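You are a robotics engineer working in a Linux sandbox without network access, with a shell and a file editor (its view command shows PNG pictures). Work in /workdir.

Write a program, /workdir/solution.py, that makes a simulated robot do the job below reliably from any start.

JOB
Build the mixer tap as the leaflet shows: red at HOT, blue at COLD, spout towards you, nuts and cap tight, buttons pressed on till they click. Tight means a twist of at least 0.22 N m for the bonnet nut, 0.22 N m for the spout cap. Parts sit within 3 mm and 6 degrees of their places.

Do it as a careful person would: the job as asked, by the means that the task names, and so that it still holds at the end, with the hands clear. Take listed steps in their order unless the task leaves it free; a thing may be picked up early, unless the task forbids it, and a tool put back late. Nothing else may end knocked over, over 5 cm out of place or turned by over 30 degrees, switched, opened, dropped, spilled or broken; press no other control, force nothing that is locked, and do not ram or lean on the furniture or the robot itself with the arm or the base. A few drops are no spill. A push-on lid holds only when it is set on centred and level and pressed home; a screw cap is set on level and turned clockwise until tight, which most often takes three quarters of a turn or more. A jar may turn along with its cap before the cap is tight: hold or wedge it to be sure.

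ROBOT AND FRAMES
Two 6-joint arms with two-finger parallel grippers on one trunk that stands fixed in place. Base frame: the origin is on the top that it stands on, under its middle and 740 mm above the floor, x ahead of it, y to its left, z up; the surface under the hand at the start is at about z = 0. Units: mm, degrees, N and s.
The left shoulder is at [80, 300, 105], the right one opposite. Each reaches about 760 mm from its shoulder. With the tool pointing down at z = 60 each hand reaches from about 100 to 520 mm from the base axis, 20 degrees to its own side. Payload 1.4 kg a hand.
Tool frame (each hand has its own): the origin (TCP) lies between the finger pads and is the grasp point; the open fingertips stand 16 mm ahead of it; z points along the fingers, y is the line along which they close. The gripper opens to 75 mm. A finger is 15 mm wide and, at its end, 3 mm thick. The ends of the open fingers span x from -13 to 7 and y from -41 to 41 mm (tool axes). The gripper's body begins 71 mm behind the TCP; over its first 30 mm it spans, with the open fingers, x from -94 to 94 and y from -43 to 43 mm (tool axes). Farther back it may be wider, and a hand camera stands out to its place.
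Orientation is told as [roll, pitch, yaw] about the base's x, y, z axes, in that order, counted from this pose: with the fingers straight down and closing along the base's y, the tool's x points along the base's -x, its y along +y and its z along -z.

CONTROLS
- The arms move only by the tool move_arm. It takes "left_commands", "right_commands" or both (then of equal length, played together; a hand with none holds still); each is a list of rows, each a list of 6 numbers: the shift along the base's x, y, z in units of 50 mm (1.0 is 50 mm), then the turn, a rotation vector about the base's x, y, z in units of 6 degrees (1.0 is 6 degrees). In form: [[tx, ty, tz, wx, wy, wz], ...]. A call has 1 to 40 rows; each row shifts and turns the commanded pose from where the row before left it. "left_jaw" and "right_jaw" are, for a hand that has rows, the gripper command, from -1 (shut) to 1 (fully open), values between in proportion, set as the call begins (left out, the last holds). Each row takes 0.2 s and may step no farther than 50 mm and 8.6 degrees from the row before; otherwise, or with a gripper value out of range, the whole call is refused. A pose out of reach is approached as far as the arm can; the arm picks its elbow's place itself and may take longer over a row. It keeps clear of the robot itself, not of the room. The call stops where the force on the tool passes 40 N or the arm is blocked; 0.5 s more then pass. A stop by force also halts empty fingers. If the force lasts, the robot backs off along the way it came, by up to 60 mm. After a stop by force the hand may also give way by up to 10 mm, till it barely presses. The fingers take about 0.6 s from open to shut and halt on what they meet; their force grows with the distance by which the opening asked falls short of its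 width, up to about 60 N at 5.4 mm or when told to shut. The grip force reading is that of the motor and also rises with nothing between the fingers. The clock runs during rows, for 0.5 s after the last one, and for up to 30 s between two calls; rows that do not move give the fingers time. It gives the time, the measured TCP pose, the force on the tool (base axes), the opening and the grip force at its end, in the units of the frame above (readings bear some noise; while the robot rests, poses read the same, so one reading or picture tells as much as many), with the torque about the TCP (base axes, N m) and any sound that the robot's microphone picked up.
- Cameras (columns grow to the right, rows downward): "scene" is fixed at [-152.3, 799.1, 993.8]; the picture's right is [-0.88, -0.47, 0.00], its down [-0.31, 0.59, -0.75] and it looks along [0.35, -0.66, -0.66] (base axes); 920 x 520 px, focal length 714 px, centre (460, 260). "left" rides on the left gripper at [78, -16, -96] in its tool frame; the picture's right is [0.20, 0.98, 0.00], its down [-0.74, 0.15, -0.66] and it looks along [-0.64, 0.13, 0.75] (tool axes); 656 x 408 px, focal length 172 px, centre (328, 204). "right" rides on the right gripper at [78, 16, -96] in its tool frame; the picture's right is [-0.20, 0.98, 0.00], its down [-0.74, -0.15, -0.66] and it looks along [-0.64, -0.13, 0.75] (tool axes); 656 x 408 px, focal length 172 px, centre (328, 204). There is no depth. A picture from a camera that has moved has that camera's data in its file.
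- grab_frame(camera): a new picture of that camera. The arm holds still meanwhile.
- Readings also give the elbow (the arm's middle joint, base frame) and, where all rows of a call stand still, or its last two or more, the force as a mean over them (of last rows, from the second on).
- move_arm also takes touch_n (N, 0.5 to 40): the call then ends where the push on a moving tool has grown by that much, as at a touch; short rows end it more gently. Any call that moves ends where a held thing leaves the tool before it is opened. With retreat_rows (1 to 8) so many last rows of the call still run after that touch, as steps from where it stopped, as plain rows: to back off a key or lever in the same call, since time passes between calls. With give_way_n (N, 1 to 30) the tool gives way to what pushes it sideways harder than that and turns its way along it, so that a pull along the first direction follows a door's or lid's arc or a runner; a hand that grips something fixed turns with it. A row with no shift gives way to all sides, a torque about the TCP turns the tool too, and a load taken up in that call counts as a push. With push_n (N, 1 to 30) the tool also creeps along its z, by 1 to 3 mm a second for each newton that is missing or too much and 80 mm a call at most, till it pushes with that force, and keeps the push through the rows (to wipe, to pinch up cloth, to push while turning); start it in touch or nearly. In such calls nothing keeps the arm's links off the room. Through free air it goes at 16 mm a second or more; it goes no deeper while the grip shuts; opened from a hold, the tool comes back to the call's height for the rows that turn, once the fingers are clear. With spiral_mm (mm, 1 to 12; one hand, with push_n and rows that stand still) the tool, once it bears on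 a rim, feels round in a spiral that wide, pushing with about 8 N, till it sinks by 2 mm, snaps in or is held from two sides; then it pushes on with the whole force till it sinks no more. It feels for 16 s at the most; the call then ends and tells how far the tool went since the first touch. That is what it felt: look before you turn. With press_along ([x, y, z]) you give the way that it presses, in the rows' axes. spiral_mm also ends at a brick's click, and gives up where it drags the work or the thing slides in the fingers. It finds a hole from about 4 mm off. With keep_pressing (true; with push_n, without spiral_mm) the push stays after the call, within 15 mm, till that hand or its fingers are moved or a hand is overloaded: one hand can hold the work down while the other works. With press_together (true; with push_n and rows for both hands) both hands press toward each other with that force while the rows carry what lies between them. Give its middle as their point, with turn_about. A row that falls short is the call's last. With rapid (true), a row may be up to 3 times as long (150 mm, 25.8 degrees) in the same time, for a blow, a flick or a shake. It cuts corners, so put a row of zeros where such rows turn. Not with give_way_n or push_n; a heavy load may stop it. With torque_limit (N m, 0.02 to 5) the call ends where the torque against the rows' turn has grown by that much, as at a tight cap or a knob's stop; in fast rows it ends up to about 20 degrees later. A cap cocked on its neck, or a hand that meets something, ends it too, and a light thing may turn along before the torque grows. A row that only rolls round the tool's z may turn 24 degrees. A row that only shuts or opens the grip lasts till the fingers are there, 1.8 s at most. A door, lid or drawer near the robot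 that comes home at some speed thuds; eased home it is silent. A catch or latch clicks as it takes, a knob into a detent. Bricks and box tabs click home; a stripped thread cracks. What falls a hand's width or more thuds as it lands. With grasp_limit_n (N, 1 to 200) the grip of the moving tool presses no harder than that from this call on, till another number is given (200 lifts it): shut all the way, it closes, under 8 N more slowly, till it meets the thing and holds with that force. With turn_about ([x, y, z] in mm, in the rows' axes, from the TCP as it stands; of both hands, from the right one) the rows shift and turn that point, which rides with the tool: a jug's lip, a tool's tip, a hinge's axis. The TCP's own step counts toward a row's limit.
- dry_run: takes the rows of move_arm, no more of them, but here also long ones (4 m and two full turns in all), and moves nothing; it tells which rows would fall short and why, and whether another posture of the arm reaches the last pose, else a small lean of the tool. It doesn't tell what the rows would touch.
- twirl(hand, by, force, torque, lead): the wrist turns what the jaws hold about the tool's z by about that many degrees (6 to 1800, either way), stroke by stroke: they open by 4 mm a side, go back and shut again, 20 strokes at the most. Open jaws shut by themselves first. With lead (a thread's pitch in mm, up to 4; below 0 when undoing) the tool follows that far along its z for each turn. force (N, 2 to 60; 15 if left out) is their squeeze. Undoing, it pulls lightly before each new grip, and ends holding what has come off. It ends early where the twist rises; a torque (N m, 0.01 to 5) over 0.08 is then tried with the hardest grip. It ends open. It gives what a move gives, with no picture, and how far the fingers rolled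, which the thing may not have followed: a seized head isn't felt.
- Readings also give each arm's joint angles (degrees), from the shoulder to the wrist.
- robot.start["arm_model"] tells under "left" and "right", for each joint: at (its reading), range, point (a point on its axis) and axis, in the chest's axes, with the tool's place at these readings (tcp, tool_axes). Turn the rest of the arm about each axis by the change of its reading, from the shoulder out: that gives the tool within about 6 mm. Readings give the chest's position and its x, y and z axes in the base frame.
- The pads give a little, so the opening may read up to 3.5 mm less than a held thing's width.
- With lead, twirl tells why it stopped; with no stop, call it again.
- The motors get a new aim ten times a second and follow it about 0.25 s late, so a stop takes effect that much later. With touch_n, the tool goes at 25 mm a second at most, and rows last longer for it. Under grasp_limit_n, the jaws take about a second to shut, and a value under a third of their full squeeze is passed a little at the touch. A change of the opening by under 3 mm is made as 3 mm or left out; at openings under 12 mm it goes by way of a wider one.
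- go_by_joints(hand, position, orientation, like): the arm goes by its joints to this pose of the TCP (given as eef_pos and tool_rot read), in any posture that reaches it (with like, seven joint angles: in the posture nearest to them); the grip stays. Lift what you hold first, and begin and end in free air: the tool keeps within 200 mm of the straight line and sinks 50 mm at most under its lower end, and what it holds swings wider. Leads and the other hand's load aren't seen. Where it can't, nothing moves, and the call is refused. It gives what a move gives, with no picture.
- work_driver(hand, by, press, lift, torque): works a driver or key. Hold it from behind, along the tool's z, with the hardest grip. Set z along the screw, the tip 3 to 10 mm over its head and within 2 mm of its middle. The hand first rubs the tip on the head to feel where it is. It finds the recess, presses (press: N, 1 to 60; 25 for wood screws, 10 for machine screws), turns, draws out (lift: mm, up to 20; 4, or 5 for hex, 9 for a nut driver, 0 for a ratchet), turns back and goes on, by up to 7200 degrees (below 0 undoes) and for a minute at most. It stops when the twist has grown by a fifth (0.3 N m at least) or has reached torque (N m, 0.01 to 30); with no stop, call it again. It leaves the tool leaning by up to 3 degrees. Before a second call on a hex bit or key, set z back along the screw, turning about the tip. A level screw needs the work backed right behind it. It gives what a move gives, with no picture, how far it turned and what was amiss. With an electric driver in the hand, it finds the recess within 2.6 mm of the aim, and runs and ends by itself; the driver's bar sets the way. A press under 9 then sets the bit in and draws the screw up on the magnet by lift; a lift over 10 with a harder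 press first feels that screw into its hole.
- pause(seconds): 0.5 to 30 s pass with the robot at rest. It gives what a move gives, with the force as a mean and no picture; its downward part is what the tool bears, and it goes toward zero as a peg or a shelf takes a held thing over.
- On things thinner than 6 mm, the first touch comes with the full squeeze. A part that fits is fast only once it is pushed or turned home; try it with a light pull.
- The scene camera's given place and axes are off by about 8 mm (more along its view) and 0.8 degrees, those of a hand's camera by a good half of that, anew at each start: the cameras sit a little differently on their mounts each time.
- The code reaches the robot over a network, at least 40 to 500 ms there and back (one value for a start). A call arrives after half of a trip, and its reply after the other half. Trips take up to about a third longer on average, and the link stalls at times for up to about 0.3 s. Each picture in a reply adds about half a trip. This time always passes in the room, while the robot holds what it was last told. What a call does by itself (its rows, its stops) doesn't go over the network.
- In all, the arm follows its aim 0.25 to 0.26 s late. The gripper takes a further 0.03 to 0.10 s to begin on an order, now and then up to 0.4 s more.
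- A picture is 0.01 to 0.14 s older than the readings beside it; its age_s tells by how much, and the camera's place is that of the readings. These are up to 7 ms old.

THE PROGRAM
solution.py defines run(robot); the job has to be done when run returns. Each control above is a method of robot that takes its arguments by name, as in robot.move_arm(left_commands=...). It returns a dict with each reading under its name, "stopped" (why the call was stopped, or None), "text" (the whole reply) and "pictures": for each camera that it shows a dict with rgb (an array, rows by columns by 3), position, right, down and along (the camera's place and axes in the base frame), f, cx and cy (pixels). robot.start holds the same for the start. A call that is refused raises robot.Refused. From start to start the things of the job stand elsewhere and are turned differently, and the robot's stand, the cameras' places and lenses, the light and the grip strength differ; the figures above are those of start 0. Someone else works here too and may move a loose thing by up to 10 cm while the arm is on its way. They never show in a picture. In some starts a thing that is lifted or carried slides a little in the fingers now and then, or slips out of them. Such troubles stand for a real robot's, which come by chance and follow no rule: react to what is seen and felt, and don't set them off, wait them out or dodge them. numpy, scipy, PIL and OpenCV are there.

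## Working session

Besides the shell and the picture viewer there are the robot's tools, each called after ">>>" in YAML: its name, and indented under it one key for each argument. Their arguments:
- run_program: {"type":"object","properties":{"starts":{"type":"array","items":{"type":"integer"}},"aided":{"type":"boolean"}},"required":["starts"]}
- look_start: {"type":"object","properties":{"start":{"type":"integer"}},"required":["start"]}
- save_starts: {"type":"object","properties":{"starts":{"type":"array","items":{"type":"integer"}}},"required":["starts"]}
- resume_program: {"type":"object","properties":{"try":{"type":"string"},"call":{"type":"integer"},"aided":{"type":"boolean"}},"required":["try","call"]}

Start 0 reads:
t: 0.0
left_eef_pos: [399.3, 296.5, 119.7]
left_tool_rot: [-0.5, -0.5, 0.4]
left_contact_force: [-0.5, -0.5, 0.5]
left_ft_torque: [0.04, 0.0, 0.0]
left_gripper_width: 75.0
left_finger_force: 0.1
left_joint angles: [0.3, 24.6, 0.0, 75.7, 79.3, 89.5, 0.7]
left_elbow: [190.1, 298.9, 344.9]
right_eef_pos: [399.5, -297.1, 130.6]
right_tool_rot: [0.3, -0.4, -0.6]
right_contact_force: [0.1, 0.1, -0.3]
right_ft_torque: [-0.02, 0.03, 0.01]
right_gripper_width: 75.0
right_finger_force: 0.0
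right_joint angles: [0.2, 24.8, 0.0, 72.9, 81.9, 89.7, 0.8]
right_elbow: [190.7, -300.0, 344.9]
chest position: [-0.0, 0.0, 105.1]
chest axes: [[1.0, 0.0, 0.0], [0.0, 1.0, 0.0], [0.0, 0.0, 1.0]]
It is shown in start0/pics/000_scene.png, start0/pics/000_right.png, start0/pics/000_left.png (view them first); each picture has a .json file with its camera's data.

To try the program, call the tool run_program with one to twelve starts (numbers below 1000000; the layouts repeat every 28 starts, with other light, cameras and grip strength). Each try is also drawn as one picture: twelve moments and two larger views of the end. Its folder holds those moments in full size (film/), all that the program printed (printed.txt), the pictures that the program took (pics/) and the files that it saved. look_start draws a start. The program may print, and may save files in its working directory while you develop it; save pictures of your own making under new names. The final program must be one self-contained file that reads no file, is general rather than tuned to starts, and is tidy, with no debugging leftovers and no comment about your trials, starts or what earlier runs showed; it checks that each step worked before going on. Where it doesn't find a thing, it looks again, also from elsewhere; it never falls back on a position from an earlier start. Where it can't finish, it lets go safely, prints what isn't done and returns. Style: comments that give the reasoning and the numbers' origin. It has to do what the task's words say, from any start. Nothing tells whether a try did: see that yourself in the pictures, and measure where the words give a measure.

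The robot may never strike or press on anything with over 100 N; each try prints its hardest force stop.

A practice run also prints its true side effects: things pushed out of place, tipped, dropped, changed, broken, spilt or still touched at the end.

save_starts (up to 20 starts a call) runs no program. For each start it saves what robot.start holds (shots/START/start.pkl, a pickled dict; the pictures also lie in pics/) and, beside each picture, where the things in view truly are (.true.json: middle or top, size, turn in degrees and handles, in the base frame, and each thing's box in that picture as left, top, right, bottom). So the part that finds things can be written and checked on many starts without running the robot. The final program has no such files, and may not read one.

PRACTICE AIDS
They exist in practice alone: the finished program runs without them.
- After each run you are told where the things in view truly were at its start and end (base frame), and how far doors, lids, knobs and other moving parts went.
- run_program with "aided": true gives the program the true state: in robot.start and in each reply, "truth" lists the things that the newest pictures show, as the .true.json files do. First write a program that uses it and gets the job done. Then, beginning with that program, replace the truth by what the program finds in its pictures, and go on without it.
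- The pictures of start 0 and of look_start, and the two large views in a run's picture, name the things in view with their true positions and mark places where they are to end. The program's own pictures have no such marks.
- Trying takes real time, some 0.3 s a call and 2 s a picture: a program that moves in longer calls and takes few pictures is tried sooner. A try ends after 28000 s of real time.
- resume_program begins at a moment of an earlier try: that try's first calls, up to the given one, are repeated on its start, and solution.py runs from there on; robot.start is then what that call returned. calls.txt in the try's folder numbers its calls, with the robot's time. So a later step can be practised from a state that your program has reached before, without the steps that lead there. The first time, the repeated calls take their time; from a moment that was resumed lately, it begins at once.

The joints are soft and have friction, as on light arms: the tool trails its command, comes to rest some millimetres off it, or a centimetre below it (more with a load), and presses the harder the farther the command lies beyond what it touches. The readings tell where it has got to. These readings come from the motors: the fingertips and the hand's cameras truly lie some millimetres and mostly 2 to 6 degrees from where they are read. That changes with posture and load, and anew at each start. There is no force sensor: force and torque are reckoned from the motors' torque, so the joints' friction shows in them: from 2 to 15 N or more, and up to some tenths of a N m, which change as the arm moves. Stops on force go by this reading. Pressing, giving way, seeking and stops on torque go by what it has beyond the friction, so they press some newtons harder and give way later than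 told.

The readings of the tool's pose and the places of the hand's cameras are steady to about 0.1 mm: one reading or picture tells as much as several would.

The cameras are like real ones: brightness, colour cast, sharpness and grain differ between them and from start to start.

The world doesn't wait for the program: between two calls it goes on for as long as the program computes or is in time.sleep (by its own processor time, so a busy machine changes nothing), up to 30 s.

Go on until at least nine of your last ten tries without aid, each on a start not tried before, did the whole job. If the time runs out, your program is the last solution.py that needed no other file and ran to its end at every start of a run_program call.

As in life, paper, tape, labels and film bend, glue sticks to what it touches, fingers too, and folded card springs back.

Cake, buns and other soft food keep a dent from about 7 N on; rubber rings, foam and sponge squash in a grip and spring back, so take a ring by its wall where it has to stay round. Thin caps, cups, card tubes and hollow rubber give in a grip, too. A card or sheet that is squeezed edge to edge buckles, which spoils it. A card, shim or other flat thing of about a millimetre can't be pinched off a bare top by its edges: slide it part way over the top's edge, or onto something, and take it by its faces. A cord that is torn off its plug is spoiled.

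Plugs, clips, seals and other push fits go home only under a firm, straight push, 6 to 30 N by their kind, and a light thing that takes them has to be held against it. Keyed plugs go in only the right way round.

```bash
cd /workdir; ls -laR . | head -50; cat start0/pics/*.json; nproc; free -g; python3 -V; pip list 2>/dev/null
```

```text
.:
total 16
drwxr-xr-x  4 agent agent 4096 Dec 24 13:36 .
drwxr-xr-x 22 root  root  4096 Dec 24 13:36 ..
drwxr-xr-x  2 agent agent 4096 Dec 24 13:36 pics
drwxr-xr-x  3 agent agent 4096 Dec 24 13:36 start0

./pics:
total 8
drwxr-xr-x 2 agent agent 4096 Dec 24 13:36 .
drwxr-xr-x 4 agent agent 4096 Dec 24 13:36 ..

./start0:
total 12
drwxr-xr-x 3 agent agent 4096 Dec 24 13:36 .
drwxr-xr-x 4 agent agent 4096 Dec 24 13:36 ..
drwxr-xr-x 2 agent agent 4096 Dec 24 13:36 pics

./start0/pics:
total 1336
drwxr-xr-x 2 agent agent   4096 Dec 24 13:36 .
drwxr-xr-x 3 agent agent   4096 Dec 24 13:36 ..
-rw-r--r-- 1 agent agent    196 Jan  1  1970 000_left.json
-rw-r--r-- 1 agent agent 301281 Jan  1  1970 000_left.png
-rw-r--r-- 1 agent agent    195 Jan  1  1970 000_right.json
-rw-r--r-- 1 agent agent 306065 Jan  1  1970 000_right.png
-rw-r--r-- 1 agent agent    197 Jan  1  1970 000_scene.json
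-rw-r--r-- 1 agent agent 733604 Jan  1  1970 000_scene.png
{"position": [319.7, 279.7, 216.0], "right": [-0.2089, 0.9779, -0.0098], "down": [0.7323, 0.1631, 0.6611], "along": [0.6481, 0.1309, -0.7502], "f": 172.0, "cx": 328.0, "cy": 204.0, "age_s": 0.049}{"position": [321.6, -279.7, 226.0], "right": [0.213, 0.977, 0.0072], "down": [0.7323, -0.1646, 0.6607], "along": [0.6467, -0.1354, -0.7506], "f": 172.0, "cx": 328.0, "cy": 204.0, "age_s": 0.051}{"position": [-152.3, 799.1, 993.8], "right": [-0.8832, -0.4689, 0.0], "down": [-0.3108, 0.5853, -0.7489], "along": [0.3512, -0.6615, -0.6627], "f": 714.3, "cx": 460.0, "cy": 260.0, "age_s": 0.042}2
               total        used        free      shared  buff/cache   available
Mem:               3           0           3           0           0           3
Swap:              0           0           0
Python 3.13.15
```

View /workdir/start0/pics/000_scene.png

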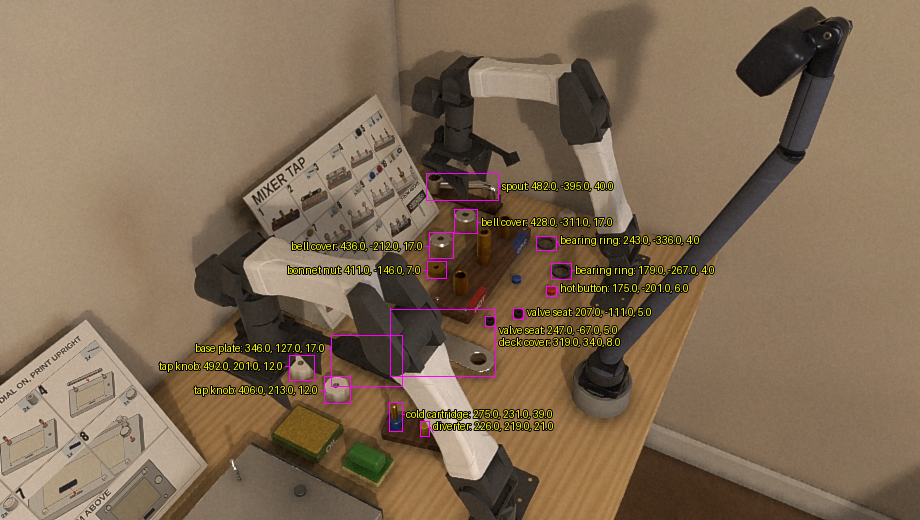

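View /workdir/start0/pics/000_right.png

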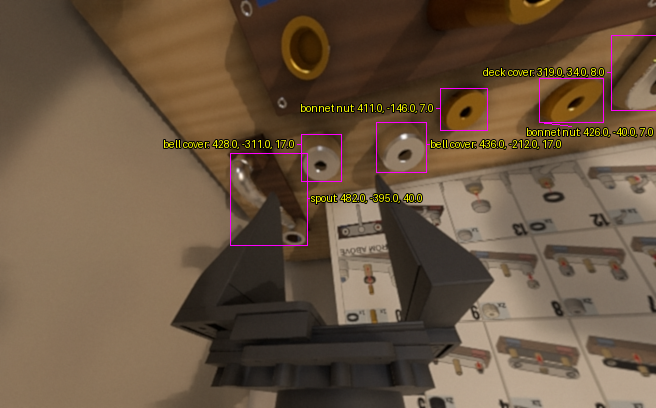

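View /workdir/start0/pics/000_left.png

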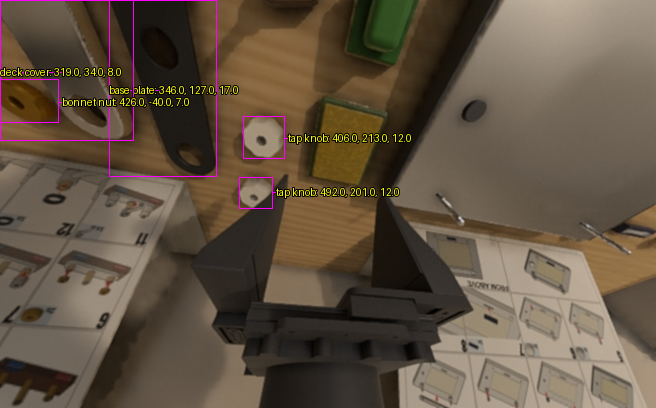

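>>> save_starts:
  starts: [0,1,2,3,4,5,6,7,8,9,10,11,12,13]

```text
shots/0: start.pkl, pics/000_scene.true.json, pics/000_right.true.json, pics/000_left.true.json
shots/1: start.pkl, pics/000_scene.true.json, pics/000_right.true.json, pics/000_left.true.json
shots/2: start.pkl, pics/000_scene.true.json, pics/000_right.true.json, pics/000_left.true.json
shots/3: start.pkl, pics/000_scene.true.json, pics/000_right.true.json, pics/000_left.true.json
shots/4: start.pkl, pics/000_scene.true.json, pics/000_right.true.json, pics/000_left.true.json
shots/5: start.pkl, pics/000_scene.true.json, pics/000_right.true.json, pics/000_left.true.json
shots/6: start.pkl, pics/000_scene.true.json, pics/000_right.true.json, pics/000_left.true.json
shots/7: start.pkl, pics/000_scene.true.json, pics/000_right.true.json, pics/000_left.true.json
shots/8: start.pkl, pics/000_scene.true.json, pics/000_right.true.json, pics/000_left.true.json
shots/9: start.pkl, pics/000_scene.true.json, pics/000_right.true.json, pics/000_left.true.json
shots/10: start.pkl, pics/000_scene.true.json, pics/000_right.true.json, pics/000_left.true.json
shots/11: start.pkl, pics/000_scene.true.json, pics/000_right.true.json, pics/000_left.true.json
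shots/12: start.pkl, pics/000_scene.true.json, pics/000_right.true.json, pics/000_left.true.json
shots/13: start.pkl, pics/000_scene.true.json, pics/000_right.true.json, pics/000_left.true.json
```

>>> save_starts:
  starts: [14,15,16,17,18,19,20,21,22,23,24,25,26,27]

```text
shots/14: start.pkl, pics/000_scene.true.json, pics/000_right.true.json, pics/000_left.true.json
shots/15: start.pkl, pics/000_scene.true.json, pics/000_right.true.json, pics/000_left.true.json
shots/16: start.pkl, pics/000_scene.true.json, pics/000_right.true.json, pics/000_left.true.json
shots/17: start.pkl, pics/000_scene.true.json, pics/000_right.true.json, pics/000_left.true.json
shots/18: start.pkl, pics/000_scene.true.json, pics/000_right.true.json, pics/000_left.true.json
shots/19: start.pkl, pics/000_scene.true.json, pics/000_right.true.json, pics/000_left.true.json
shots/20: start.pkl, pics/000_scene.true.json, pics/000_right.true.json, pics/000_left.true.json
shots/21: start.pkl, pics/000_scene.true.json, pics/000_right.true.json, pics/000_left.true.json
shots/22: start.pkl, pics/000_scene.true.json, pics/000_right.true.json, pics/000_left.true.json
shots/23: start.pkl, pics/000_scene.true.json, pics/000_right.true.json, pics/000_left.true.json
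shots/24: start.pkl, pics/000_scene.true.json, pics/000_right.true.json, pics/000_left.true.json
shots/25: start.pkl, pics/000_scene.true.json, pics/000_right.true.json, pics/000_left.true.json
shots/26: start.pkl, pics/000_scene.true.json, pics/000_right.true.json, pics/000_left.true.json
shots/27: start.pkl, pics/000_scene.true.json, pics/000_right.true.json, pics/000_left.true.json
```

```bash
cd /workdir; ls shots/0 shots/0/pics; python3 - <<'E'
import json,pickle
for c in ['scene','left','right']:
    d=json.load(open(f'shots/0/pics/000_{c}.true.json'))
    print(c, type(d))
    for x in (d if isinstance(d,list) else d.items()): print(x)
s=pickle.load(open('shots/0/start.pkl','rb'))
for k,v in s.items():
    if k!='pictures': print(k, repr(v)[:2500])
E
```

```text
shots/0:
pics
start.pkl

shots/0/pics:
000_left.json
000_left.png
000_left.true.json
000_right.json
000_right.png
000_right.true.json
000_scene.json
000_scene.png
000_scene.true.json
scene <class 'dict'>
('time_s', 0.0)
('things', [{'name': 'base plate', 'centre': [346.0, 127.0, 17.0], 'size': [256.0, 55.0, 5.0], 'yaw': 0.0, 'tilt': 0, 'foot_top_z': [14.0, 19.0], 'box': [331, 335, 402, 386]}, {'name': 'deck cover', 'centre': [319.0, 34.0, 8.0], 'size': [260.0, 58.0, 16.0], 'yaw': -2.0, 'tilt': 0, 'foot_top_z': [0.0, 16.0], 'box': [390, 309, 495, 376]}, {'name': 'valve seat', 'centre': [247.0, -67.0, 5.0], 'size': [19.0, 19.0, 10.0], 'yaw': -112.0, 'tilt': 0, 'foot_top_z': [0.0, 10.0], 'box': [485, 316, 495, 326]}, {'name': 'bell cover', 'centre': [436.0, -212.0, 17.0], 'size': [52.0, 52.0, 33.0], 'yaw': -94.0, 'tilt': 0, 'foot_top_z': [0.0, 33.0], 'box': [429, 232, 453, 258]}, {'name': 'tap knob', 'centre': [406.0, 213.0, 12.0], 'size': [44.0, 44.0, 24.0], 'yaw': -86.0, 'tilt': 0, 'foot_top_z': [0.0, 24.0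], 'box': [324, 376, 350, 403]}, {'name': 'bearing ring', 'centre': [179.0, -267.0, 4.0], 'size': [41.0, 41.0, 8.0], 'yaw': -93.0, 'tilt': 0, 'foot_top_z': [0.0, 8.0], 'box': [551, 263, 571, 279]}, {'name': 'valve seat', 'centre': [207.0, -111.0, 5.0], 'size': [19.0, 19.0, 10.0], 'yaw': -82.0, 'tilt': 0, 'foot_top_z': [0.0, 10.0], 'box': [513, 308, 523, 319]}, {'name': 'cold cartridge', 'centre': [275.0, 231.0, 39.0], 'size': [19.0, 19.0, 65.0], 'yaw': -77.0, 'tilt': 0, 'foot_top_z': [6.0, 71.0], 'box': [389, 402, 402, 431]}, {'name': 'bell cover', 'centre': [428.0, -311.0, 17.0], 'size': [52.0, 52.0, 33.0], 'yaw': -74.0, 'tilt': 0, 'foot_top_z': [0.0, 33.0], 'box': [454, 209, 477, 233]}, {'name': 'tap knob', 'centre': [492.0, 201.0, 12.0], 'size': [44.0, 44.0, 24.0], 'yaw': -78.0, 'tilt': 0, 'foot_top_z': [0.0, 24.0], 'box': [289, 355, 314, 380]}, {'name': 'bearing ring', 'centre': [243.0, -336.0, 4.0], 'size': [41.0, 41.0, 8.0], 'yaw': -85.0, 'tilt': 0, 'foot_top_z': [0.0, 8.0], 'box': [536, 236, 556, 250]}, {'name': 'diverter', 'centre': [226.0, 219.0, 21.0], 'size': [15.0, 15.0, 29.0], 'yaw': -77.0, 'tilt': 0, 'foot_top_z': [6.0, 35.0], 'box': [420, 421, 429, 436]}, {'name': 'spout', 'centre': [482.0, -395.0, 40.0], 'size': [41.0, 185.0, 64.0], 'yaw': -89.0, 'tilt': 0, 'foot_top_z': [8.0, 72.0], 'box': [426, 173, 498, 200]}, {'name': 'bonnet nut', 'centre': [426.0, -40.0, 7.0], 'size': [39.0, 39.0, 14.0], 'yaw': -89.0, 'tilt': 0, 'foot_top_z': [0.0, 14.0]}, {'name': 'hot button', 'centre': [175.0, -201.0, 6.0], 'size': [20.0, 20.0, 12.0], 'yaw': -121.0, 'tilt': 0, 'foot_top_z': [0.0, 12.0], 'box': [546, 286, 556, 296]}, {'name': 'bonnet nut', 'centre': [411.0, -146.0, 7.0], 'size': [39.0, 39.0, 14.0], 'yaw': -92.0, 'tilt': 0, 'foot_top_z': [0.0, 14.0], 'box': [427, 261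, 446, 278]}])
left <class 'dict'>
('time_s', 0.0)
('things', [{'name': 'base plate', 'centre': [346.0, 127.0, 17.0], 'size': [256.0, 55.0, 5.0], 'yaw': 0.0, 'tilt': 0, 'foot_top_z': [14.0, 19.0], 'box': [109, 0, 216, 176]}, {'name': 'deck cover', 'centre': [319.0, 34.0, 8.0], 'size': [260.0, 58.0, 16.0], 'yaw': -2.0, 'tilt': 0, 'foot_top_z': [0.0, 16.0], 'box': [0, 0, 133, 140]}, {'name': 'valve seat', 'centre': [247.0, -67.0, 5.0], 'size': [19.0, 19.0, 10.0], 'yaw': -112.0, 'tilt': 0, 'foot_top_z': [0.0, 10.0]}, {'name': 'bell cover', 'centre': [436.0, -212.0, 17.0], 'size': [52.0, 52.0, 33.0], 'yaw': -94.0, 'tilt': 0, 'foot_top_z': [0.0, 33.0]}, {'name': 'tap knob', 'centre': [406.0, 213.0, 12.0], 'size': [44.0, 44.0, 24.0], 'yaw': -86.0, 'tilt': 0, 'foot_top_z': [0.0, 24.0], 'box': [243, 116, 284, 158]}, {'name': 'bearing ring', 'centre': [179.0, -267.0, 4.0], 'size': [41.0, 41.0, 8.0], 'yaw': -93.0, 'tilt': 0, 'foot_top_z': [0.0, 8.0]}, {'name': 'valve seat', 'centre': [207.0, -111.0, 5.0], 'size': [19.0, 19.0, 10.0], 'yaw': -82.0, 'tilt': 0, 'foot_top_z': [0.0, 10.0]}, {'name': 'cold cartridge', 'centre': [275.0, 231.0, 39.0], 'size': [19.0, 19.0, 65.0], 'yaw': -77.0, 'tilt': 0, 'foot_top_z': [6.0, 71.0]}, {'name': 'bell cover', 'centre': [428.0, -311.0, 17.0], 'size': [52.0, 52.0, 33.0], 'yaw': -74.0, 'tilt': 0, 'foot_top_z': [0.0, 33.0]}, {'name': 'tap knob', 'centre': [492.0, 201.0, 12.0], 'size': [44.0, 44.0, 24.0], 'yaw': -78.0, 'tilt': 0, 'foot_top_z': [0.0, 24.0], 'box': [239, 177, 272, 208]}, {'name': 'bearing ring', 'centre': [243.0, -336.0, 4.0], 'size': [41.0, 41.0, 8.0], 'yaw': -85.0, 'tilt': 0, 'foot_top_z': [0.0, 8.0]}, {'name': 'diverter', 'centre': [226.0, 219.0, 21.0], 'size': [15.0, 15.0, 29.0], 'yaw': -77.0, 'tilt': 0, 'foot_top_z': [6.0, 35.0]},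 {'name': 'spout', 'centre': [482.0, -395.0, 40.0], 'size': [41.0, 185.0, 64.0], 'yaw': -89.0, 'tilt': 0, 'foot_top_z': [8.0, 72.0]}, {'name': 'bonnet nut', 'centre': [426.0, -40.0, 7.0], 'size': [39.0, 39.0, 14.0], 'yaw': -89.0, 'tilt': 0, 'foot_top_z': [0.0, 14.0], 'box': [0, 79, 58, 122]}, {'name': 'hot button', 'centre': [175.0, -201.0, 6.0], 'size': [20.0, 20.0, 12.0], 'yaw': -121.0, 'tilt': 0, 'foot_top_z': [0.0, 12.0]}, {'name': 'bonnet nut', 'centre': [411.0, -146.0, 7.0], 'size': [39.0, 39.0, 14.0], 'yaw': -92.0, 'tilt': 0, 'foot_top_z': [0.0, 14.0]}])
right <class 'dict'>
('time_s', 0.0)
('things', [{'name': 'base plate', 'centre': [346.0, 127.0, 17.0], 'size': [256.0, 55.0, 5.0], 'yaw': 0.0, 'tilt': 0, 'foot_top_z': [14.0, 19.0]}, {'name': 'deck cover', 'centre': [319.0, 34.0, 8.0], 'size': [260.0, 58.0, 16.0], 'yaw': -2.0, 'tilt': 0, 'foot_top_z': [0.0, 16.0], 'box': [611, 35, 656, 110]}, {'name': 'valve seat', 'centre': [247.0, -67.0, 5.0], 'size': [19.0, 19.0, 10.0], 'yaw': -112.0, 'tilt': 0, 'foot_top_z': [0.0, 10.0]}, {'name': 'bell cover', 'centre': [436.0, -212.0, 17.0], 'size': [52.0, 52.0, 33.0], 'yaw': -94.0, 'tilt': 0, 'foot_top_z': [0.0, 33.0], 'box': [376, 122, 426, 172]}, {'name': 'tap knob', 'centre': [406.0, 213.0, 12.0], 'size': [44.0, 44.0, 24.0], 'yaw': -86.0, 'tilt': 0, 'foot_top_z': [0.0, 24.0]}, {'name': 'bearing ring', 'centre': [179.0, -267.0, 4.0], 'size': [41.0, 41.0, 8.0], 'yaw': -93.0, 'tilt': 0, 'foot_top_z': [0.0, 8.0]}, {'name': 'valve seat', 'centre': [207.0, -111.0, 5.0], 'size': [19.0, 19.0, 10.0], 'yaw': -82.0, 'tilt': 0, 'foot_top_z': [0.0, 10.0]}, {'name': 'cold cartridge', 'centre': [275.0, 231.0, 39.0], 'size': [19.0, 19.0, 65.0], 'yaw': -77.0, 'tilt': 0, 'foot_top_z': [6.0, 71.0]}, {'name': 'bell cover', 'centre': [428.0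, -311.0, 17.0], 'size': [52.0, 52.0, 33.0], 'yaw': -74.0, 'tilt': 0, 'foot_top_z': [0.0, 33.0], 'box': [301, 134, 341, 181]}, {'name': 'tap knob', 'centre': [492.0, 201.0, 12.0], 'size': [44.0, 44.0, 24.0], 'yaw': -78.0, 'tilt': 0, 'foot_top_z': [0.0, 24.0]}, {'name': 'bearing ring', 'centre': [243.0, -336.0, 4.0], 'size': [41.0, 41.0, 8.0], 'yaw': -85.0, 'tilt': 0, 'foot_top_z': [0.0, 8.0]}, {'name': 'diverter', 'centre': [226.0, 219.0, 21.0], 'size': [15.0, 15.0, 29.0], 'yaw': -77.0, 'tilt': 0, 'foot_top_z': [6.0, 35.0]}, {'name': 'spout', 'centre': [482.0, -395.0, 40.0], 'size': [41.0, 185.0, 64.0], 'yaw': -89.0, 'tilt': 0, 'foot_top_z': [8.0, 72.0], 'box': [230, 153, 307, 245]}, {'name': 'bonnet nut', 'centre': [426.0, -40.0, 7.0], 'size': [39.0, 39.0, 14.0], 'yaw': -89.0, 'tilt': 0, 'foot_top_z': [0.0, 14.0], 'box': [539, 78, 603, 122]}, {'name': 'hot button', 'centre': [175.0, -201.0, 6.0], 'size': [20.0, 20.0, 12.0], 'yaw': -121.0, 'tilt': 0, 'foot_top_z': [0.0, 12.0]}, {'name': 'bonnet nut', 'centre': [411.0, -146.0, 7.0], 'size': [39.0, 39.0, 14.0], 'yaw': -92.0, 'tilt': 0, 'foot_top_z': [0.0, 14.0], 'box': [440, 88, 487, 130]}])
stopped None
text 't: 0.0\nleft_eef_pos: [399.3, 296.5, 119.7]\nleft_tool_rot: [-0.5, -0.5, 0.4]\nleft_contact_force: [-0.5, -0.5, 0.5]\nleft_ft_torque: [0.04, 0.0, 0.0]\nleft_gripper_width: 75.0\nleft_finger_force: 0.1\nleft_joint angles: [0.3, 24.6, 0.0, 75.7, 79.3, 89.5, 0.7]\nleft_elbow: [190.1, 298.9, 344.9]\nright_eef_pos: [399.5, -297.1, 130.6]\nright_tool_rot: [0.3, -0.4, -0.6]\nright_contact_force: [0.1, 0.1, -0.3]\nright_ft_torque: [-0.02, 0.03, 0.01]\nright_gripper_width: 75.0\nright_finger_force: 0.0\nright_joint angles: [0.2, 24.8, 0.0, 72.9, 81.9, 89.7, 0.8]\nright_elbow: [190.7, -300.0, 344.9]\nchest position: [-0.0, 0.0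, 105.1]\nchest axes: [[1.0, 0.0, 0.0], [0.0, 1.0, 0.0], [0.0, 0.0, 1.0]]'
t 0.0
left_eef_pos [399.3, 296.5, 119.7]
left_tool_rot [-0.5, -0.5, 0.4]
left_contact_force [-0.5, -0.5, 0.5]
left_ft_torque [0.04, 0.0, 0.0]
left_gripper_width 75.0
left_finger_force 0.1
left_joint angles [0.3, 24.6, 0.0, 75.7, 79.3, 89.5, 0.7]
left_elbow [190.1, 298.9, 344.9]
right_eef_pos [399.5, -297.1, 130.6]
right_tool_rot [0.3, -0.4, -0.6]
right_contact_force [0.1, 0.1, -0.3]
right_ft_torque [-0.02, 0.03, 0.01]
right_gripper_width 75.0
right_finger_force 0.0
right_joint angles [0.2, 24.8, 0.0, 72.9, 81.9, 89.7, 0.8]
right_elbow [190.7, -300.0, 344.9]
chest position [-0.0, 0.0, 105.1]
chest axes [[1.0, 0.0, 0.0], [0.0, 1.0, 0.0], [0.0, 0.0, 1.0]]
arm_model {'left': {'at': [0.29, 24.56, 0.0, 75.73, 79.25, 89.54, 0.67], 'range': [[-148.0, 173.0], [-88.0, 118.0], [0.0, 0.0], [2.0, 175.0], [-88.0, 88.0], [2.0, 178.0], [-118.0, 118.0]], 'point': [[60.0, 300.0, -40.9], [80.0, 299.9, 0.0], [80.0, 299.9, 0.0], [189.7, 299.3, 240.2], [441.5, 298.0, 255.4], [481.6, 297.9, 181.8], [442.4, 297.8, 146.2]], 'axis': [[0.0, 0.0, -1.0], [0.0051, 1.0, 0.0], [0.0, 0.0, 0.0], [0.0051, 1.0, 0.0], [0.0051, 1.0, 0.0], [1.0, -0.0051, 0.0081], [-0.008, 0.0082, 0.9999]], 'slides': [False, False, False, False, False, False, False], 'tcp': [399.4, 296.4, 14.8], 'tool_axes': [[-0.9999, -0.0067, -0.008], [-0.0066, 0.9999, -0.0082], [0.008, -0.0082, -0.9999]]}, 'right': {'at': [0.21, 24.83, 0.0, 72.89, 81.86, 89.66, 0.78], 'range': [[-148.0, 173.0], [-88.0, 118.0], [0.0, 0.0], [2.0, 175.0], [-88.0, 88.0], [2.0, 178.0], [-118.0, 118.0]], 'point': [[60.0, -300.0, -40.9], [80.0, -299.9, 0.0], [80.0, -299.9, 0.0], [190.8, -299.5, 239.6], [441.7, -298.6, 266.2], [481.7, -298.5, 192.5], [442.5, -298.4, 156.9]], 'axis': [[0.0, 0.0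, 1.0], [-0.0036, 1.0, 0.0], [0.0, 0.0, 0.0], [-0.0036, 1.0, 0.0], [-0.0036, 1.0, 0.0], [-1.0, -0.0036, -0.0073], [0.0073, 0.006, -1.0]], 'slides': [False, False, False, False, False, False, False], 'tcp': [399.4, -297.2, 25.6], 'tool_axes': [[-0.9999, 0.0101, -0.0073], [0.01, 0.9999, 0.0061], [0.0073, 0.006, -1.0]]}}
```

```bash
cd /workdir; mkdir -p v; python3 - <<'E'
from PIL import Image
ims=[Image.open(f'shots/{i}/pics/000_scene.png') for i in range(1,5)]
W=Image.new('RGB',(1840,1040))
for k,im in enumerate(ims): W.paste(im,((k%2)*920,(k//2)*520))
W.save('v/a.png')
E
python3 -c "import cv2,scipy,numpy;print(cv2.__version__,scipy.__version__,numpy.__version__)"; python3 -c "import torch"; python3 -c "import sklearn"; python3 -c "import numba"; which gcc g++ cc clang; lscpu | head -30
```

```text
4.12.0 1.16.1 2.3.5Traceback (most recent call last):
  File "<string>", line 1, in <module>
    import torch
ModuleNotFoundError: No module named 'torch'
Traceback (most recent call last):
  File "<string>", line 1, in <module>
    import sklearn
ModuleNotFoundError: No module named 'sklearn'
Traceback (most recent call last):
  File "<string>", line 1, in <module>
    import numba
ModuleNotFoundError: No module named 'numba'
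which: no gcc in (/usr/local/sbin:/usr/local/bin:/usr/sbin:/usr/bin:/sbin:/bin)
which: no g++ in (/usr/local/sbin:/usr/local/bin:/usr/sbin:/usr/bin:/sbin:/bin)
which: no cc in (/usr/local/sbin:/usr/local/bin:/usr/sbin:/usr/bin:/sbin:/bin)
which: no clang in (/usr/local/sbin:/usr/local/bin:/usr/sbin:/usr/bin:/sbin:/bin)
bash: lscpu: command not found
```

View /workdir/v/a.png

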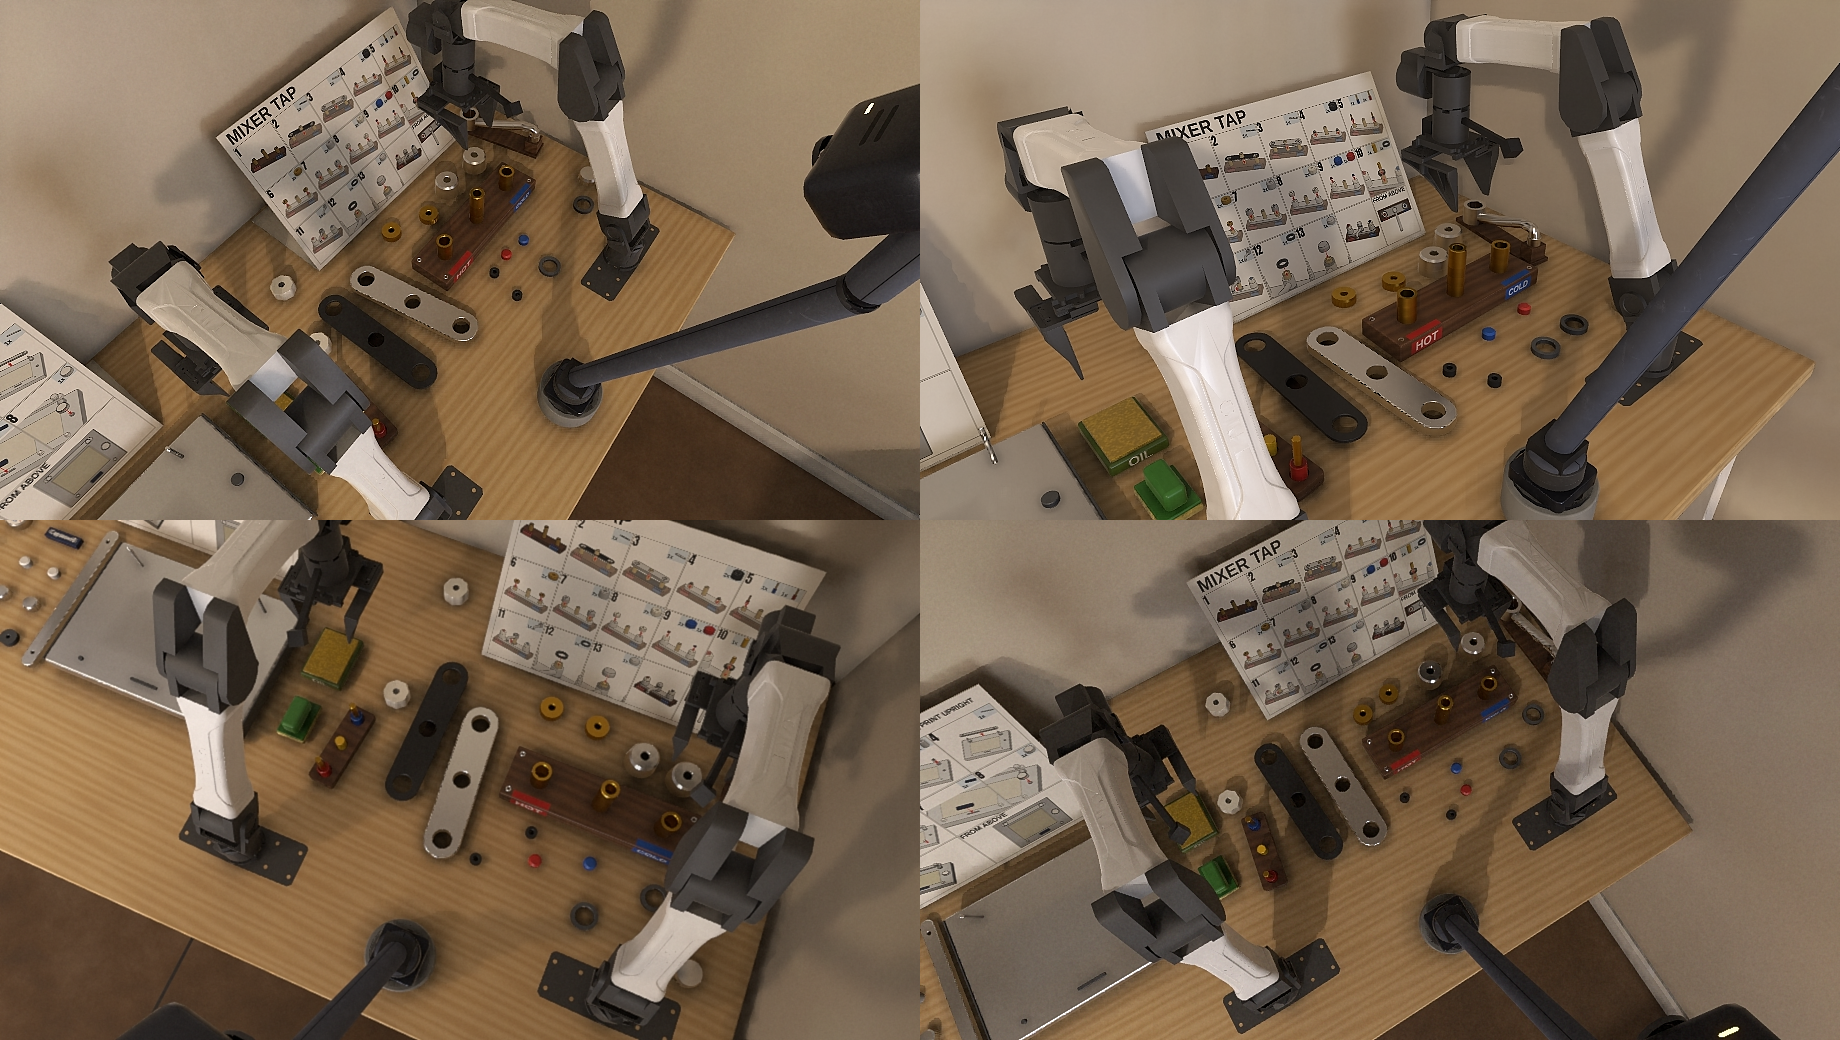

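```bash
cd /workdir; python3 - <<'E'
import json,pickle,collections,numpy as np
D=collections.defaultdict(list)
for i in range(28):
    d=json.load(open(f'shots/{i}/pics/000_scene.true.json'))
    for t in d['things']:
        D[t['name']].append((i,t))
np.set_printoptions(suppress=True,precision=0,linewidth=200)
for n,l in D.items():
    c=np.array([t['centre']+[t['yaw']] for i,t in l])
    print(n,len(l),l[0][1]['size'],l[0][1].get('foot_top_z'),c.min(0),c.max(0), set(k for i,t in l for k in t)-{'name','centre','size','yaw','tilt','foot_top_z','box'}, set(tuple(t['size']) for i,t in l))
for i in range(0,28):
    s=pickle.load(open(f'shots/{i}/start.pkl','rb'))
    p=s['pictures']
    print(i,np.array(p['scene']['position']),p['scene']['f'],p['left']['f'],p['right']['f'],p['left']['rgb'].shape,p['scene']['rgb'].shape,np.array(s['left_eef_pos']),np.array(s['right_eef_pos']),s['arm_model']['left']['point'][1],s['arm_model']['right']['point'][1],s['chest position'])
E
```

```text
base plate 28 [256.0, 55.0, 5.0] [14.0, 19.0] [307.  97.  17.  -1.] [360. 127.  17.   6.] set() {(256.0, 55.0, 5.0)}
deck cover 28 [260.0, 58.0, 16.0] [0.0, 16.0] [245.   8.   8.  -7.] [361.  36.   8.   8.] set() {(260.0, 58.0, 16.0)}
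valve seat 55 [19.0, 19.0, 10.0] [0.0, 10.0] [ 112. -178.    5. -126.] [248. -45.   5. -51.] set() {(19.0, 19.0, 10.0)}
bell cover 56 [52.0, 52.0, 33.0] [0.0, 33.0] [ 409. -352.   17. -114.] [ 465. -191.   17.  -66.] set() {(52.0, 52.0, 33.0)}
tap knob 54 [44.0, 44.0, 24.0] [0.0, 24.0] [ 334.  112.   12. -124.] [602. 233.  12. -56.] set() {(44.0, 44.0, 24.0)}
bearing ring 56 [41.0, 41.0, 8.0] [0.0, 8.0] [ 152. -393.    4. -127.] [ 257. -163.    4.  -52.] set() {(41.0, 41.0, 8.0)}
cold cartridge 26 [19.0, 19.0, 65.0] [6.0, 71.0] [ 224.  185.   39. -119.] [334. 235.  39. -66.] set() {(19.0, 19.0, 65.0)}
diverter 27 [15.0, 15.0, 29.0] [6.0, 35.0] [ 176.  186.   21. -119.] [285. 233.  21. -66.] set() {(15.0, 15.0, 29.0)}
spout 28 [41.0, 185.0, 64.0] [8.0, 72.0] [ 364. -438.   40. -102.] [ 482. -378.   40.  -71.] set() {(41.0, 185.0, 64.0)}
bonnet nut 35 [39.0, 39.0, 14.0] [0.0, 14.0] [ 409. -155.    7. -121.] [469. -34.   7. -63.] set() {(39.0, 39.0, 14.0)}
hot button 28 [20.0, 20.0, 12.0] [0.0, 12.0] [ 175. -270.    6. -121.] [254. -69.   6. -65.] set() {(20.0, 20.0, 12.0)}
hot cartridge 26 [19.0, 19.0, 65.0] [6.0, 71.0] [ 129.  181.   39. -119.] [236. 241.  39. -66.] set() {(19.0, 19.0, 65.0)}
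cold button 1 [20.0, 20.0, 12.0] [0.0, 12.0] [ 225. -205.    6.  -97.] [ 225. -205.    6.  -97.] set() {(20.0, 20.0, 12.0)}
0 [-152.  799.  994.] 714.3 172.0 172.0 (408, 656, 3) (520, 920, 3) [399. 296. 120.] [ 400. -297.  131.] [80.0, 299.9, 0.0] [80.0, -299.9, 0.0] [-0.0, 0.0, 105.1]
1 [-40. 352. 924.] 571.0 172.0 172.0 (408, 656, 3) (520, 920, 3) [399. 296. 130.] [ 400. -297.  131.] [80.0, 299.9, 0.0] [80.0, -299.9, 0.0] [-0.1, 0.2, 104.9]
2 [-270.  479.  647.] 706.1 172.0 172.0 (408, 656, 3) (520, 920, 3) [400. 296. 130.] [ 399. -297.  131.] [80.0, 299.9, 0.0] [80.0, -299.9, 0.0] [-0.1, -0.0, 105.0]
3 [  -8. -114. 1018.] 670.2 172.0 172.0 (408, 656, 3) (520, 920, 3) [400. 297. 114.] [ 399. -297.  131.] [80.0, 299.9, 0.0] [80.0, -299.9, 0.0] [-0.1, 0.1, 104.9]
4 [  57.  111. 1013.] 549.9 172.0 172.0 (408, 656, 3) (520, 920, 3) [400. 296. 130.] [ 399. -296.  131.] [80.0, 299.9, 0.0] [80.0, -299.9, 0.0] [-0.2, 0.0, 105.0]
5 [-132.  418.  851.] 614.9 172.0 172.0 (408, 656, 3) (520, 920, 3) [400. 296. 131.] [ 399. -297.  130.] [80.0, 299.9, 0.0] [80.0, -299.9, 0.0] [-0.0, -0.1, 105.0]
6 [-93. 423. 842.] 547.3 172.0 172.0 (408, 656, 3) (520, 920, 3) [399. 297. 130.] [ 400. -297.  130.] [80.0, 299.9, 0.0] [80.0, -299.9, 0.0] [0.2, -0.0, 105.0]
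7 [-58. 386. 900.] 608.5 172.0 172.0 (408, 656, 3) (520, 920, 3) [399. 296. 121.] [ 400. -296.  131.] [80.0, 299.9, 0.0] [80.0, -299.9, 0.0] [0.2, 0.0, 104.9]
8 [-222.  395.  834.] 648.5 172.0 172.0 (408, 656, 3) (520, 920, 3) [400. 297. 130.] [ 400. -297.  131.] [80.0, 299.9, 0.0] [80.0, -299.9, 0.0] [-0.1, -0.0, 104.9]
9 [-129.  307.  934.] 598.0 172.0 172.0 (408, 656, 3) (520, 920, 3) [399. 296. 115.] [ 399. -296.  130.] [80.0, 299.9, 0.0] [80.0, -299.9, 0.0] [-0.0, -0.0, 104.9]
10 [-203.  788.  926.] 714.3 172.0 172.0 (408, 656, 3) (520, 920, 3) [399. 296. 130.] [ 400. -297.  131.] [80.0, 299.9, 0.0] [80.0, -299.9, 0.0] [0.2, 0.2, 105.0]
11 [-31. 449. 837.] 605.2 172.0 172.0 (408, 656, 3) (520, 920, 3) [400. 296. 113.] [ 399. -298.  130.] [80.0, 299.9, 0.0] [80.0, -299.9, 0.0] [-0.0, -0.3, 104.9]
12 [-130.  453.  831.] 672.4 172.0 172.0 (408, 656, 3) (520, 920, 3) [400. 297. 121.] [ 400. -297.  130.] [80.0, 299.9, 0.0] [80.0, -299.9, 0.0] [-0.1, 0.0, 104.9]
13 [-156.  423.  805.] 675.0 172.0 172.0 (408, 656, 3) (520, 920, 3) [400. 297. 133.] [ 400. -297.  130.] [80.0, 299.9, 0.0] [80.0, -299.9, 0.0] [0.0, 0.0, 105.1]
14 [  60.  168. 1006.] 552.3 172.0 172.0 (408, 656, 3) (520, 920, 3) [397. 297. 132.] [ 400. -297.  130.] [80.0, 299.9, 0.0] [80.0, -299.9, 0.0] [0.1, -0.1, 105.0]
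15 [ -24.   -4. 1085.] 714.3 172.0 172.0 (408, 656, 3) (520, 920, 3) [400. 296. 130.] [ 399. -297.  131.] [80.0, 299.9, 0.0] [80.0, -299.9, 0.0] [0.1, 0.0, 105.1]
16 [-159. 1019.  511.] 714.3 172.0 172.0 (408, 656, 3) (520, 920, 3) [399. 296. 130.] [ 400. -297.  131.] [80.0, 299.9, 0.0] [80.0, -299.9, 0.0] [-0.1, 0.1, 104.8]
17 [ -54.  -26. 1010.] 714.3 172.0 172.0 (408, 656, 3) (520, 920, 3) [400. 296. 130.] [ 400. -297.  131.] [80.0, 299.9, 0.0] [80.0, -299.9, 0.0] [0.1, -0.1, 105.1]
18 [-168.  360.  861.] 604.4 172.0 172.0 (408, 656, 3) (520, 920, 3) [400. 297. 130.] [ 399. -298.  131.] [80.0, 299.9, 0.0] [80.0, -299.9, 0.0] [-0.1, 0.2, 105.3]
19 [-226. 1064. 1331.] 714.3 172.0 172.0 (408, 656, 3) (520, 920, 3) [399. 296. 120.] [ 399. -297.  130.] [80.0, 299.9, 0.0] [80.0, -299.9, 0.0] [-0.1, 0.2, 104.9]
20 [-228.  427.  796.] 592.4 172.0 172.0 (408, 656, 3) (520, 920, 3) [399. 296. 121.] [ 400. -297.  131.] [80.0, 299.9, 0.0] [80.0, -299.9, 0.0] [-0.2, -0.1, 104.9]
21 [  19.  142. 1001.] 541.9 172.0 172.0 (408, 656, 3) (520, 920, 3) [400. 296. 118.] [ 400. -297.  131.] [80.0, 299.9, 0.0] [80.0, -299.9, 0.0] [-0.1, -0.1, 105.0]
22 [-65. 360. 892.] 535.9 172.0 172.0 (408, 656, 3) (520, 920, 3) [399. 297. 130.] [ 400. -297.  131.] [80.0, 299.9, 0.0] [80.0, -299.9, 0.0] [-0.0, 0.0, 105.0]
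23 [-231.  495.  660.] 640.0 172.0 172.0 (408, 656, 3) (520, 920, 3) [400. 297. 110.] [ 400. -297.  130.] [80.0, 299.9, 0.0] [80.0, -299.9, 0.0] [0.2, 0.1, 105.1]
24 [ -71.   10. 1032.] 659.1 172.0 172.0 (408, 656, 3) (520, 920, 3) [399. 296. 131.] [ 400. -298.  130.] [80.0, 299.9, 0.0] [80.0, -299.9, 0.0] [0.0, 0.0, 105.0]
25 [-60. 416. 878.] 564.4 172.0 172.0 (408, 656, 3) (520, 920, 3) [399. 297. 133.] [ 399. -297.  131.] [80.0, 299.9, 0.0] [80.0, -299.9, 0.0] [-0.1, -0.1, 105.2]
26 [-82. 310. 864.] 581.7 172.0 172.0 (408, 656, 3) (520, 920, 3) [399. 296. 119.] [ 400. -297.  130.] [80.0, 299.9, 0.0] [80.0, -299.9, 0.0] [-0.1, -0.0, 105.1]
27 [  30.  156. 1060.] 561.3 172.0 172.0 (408, 656, 3) (520, 920, 3) [400. 297. 131.] [ 400. -297.  131.] [80.0, 299.9, 0.0] [80.0, -299.9, 0.0] [-0.1, -0.0, 105.0]
```

```bash
cd /workdir; cat > util.py <<'E'
import numpy as np, json, pickle, cv2
from PIL import Image
np.set_printoptions(suppress=True,precision=1,linewidth=200)
def ray(p,u,v):
    d=np.array(p['along'])+np.array(p['right'])*(u-p['cx'])/p['f']+np.array(p['down'])*(v-p['cy'])/p['f']
    return np.array(p['position'],float),d
def onz(p,u,v,z=0):
    o,d=ray(p,u,v); return o+d*(z-o[2])/d[2]
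def proj(p,X):
    X=np.asarray(X,float)-np.array(p['position'])
    z=X@np.array(p['along'])
    return np.stack([p['cx']+p['f']*(X@np.array(p['right']))/z,p['cy']+p['f']*(X@np.array(p['down']))/z],-1)
def ortho(p,x0,x1,y0,y1,z=0,s=1.0):
    xs=np.arange(x1,x0,-1/s); ys=np.arange(y1,y0,-1/s)
    X,Y=np.meshgrid(xs,ys,indexing='ij')
    uv=proj(p,np.stack([X,Y,np.full_like(X,z)],-1)).astype(np.float32)
    return cv2.remap(np.ascontiguousarray(p['rgb']),uv[...,0],uv[...,1],cv2.INTER_CUBIC)
def start(i): return pickle.load(open(f'/workdir/shots/{i}/start.pkl','rb'))
def loadpic(path):
    p=json.load(open(path[:-4]+'.json')); p['rgb']=np.array(Image.open(path).convert('RGB')); return p
def grid(ims,nc,path):
    h=max(i.shape[0] for i in ims); w=max(i.shape[1] for i in ims)
    W=np.zeros((h*((len(ims)+nc-1)//nc),w*nc,3),np.uint8)
    for k,im in enumerate(ims):
        if im.ndim==2: im=np.dstack([im]*3)
        W[(k//nc)*h:(k//nc)*h+im.shape[0],(k%nc)*w:(k%nc)*w+im.shape[1]]=im
    Image.fromarray(W).save(path)
E
python3 - <<'E'
from util import *
ims=[]
for i in [3,15,17,24]:
    p=start(i)['pictures']['scene']
    im=ortho(p,0,700,-500,400,0,1.0).copy()
    for x in range(0,700,100): cv2.putText(im,str(x),(0,700-x),0,0.4,(0,255,0))
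    for y in range(-400,400,100): cv2.putText(im,str(y),(400-y,695),0,0.4,(0,255,0))
    ims.append(im)
grid(ims,2,'v/a.png')
E
```

```text
(no output)
```

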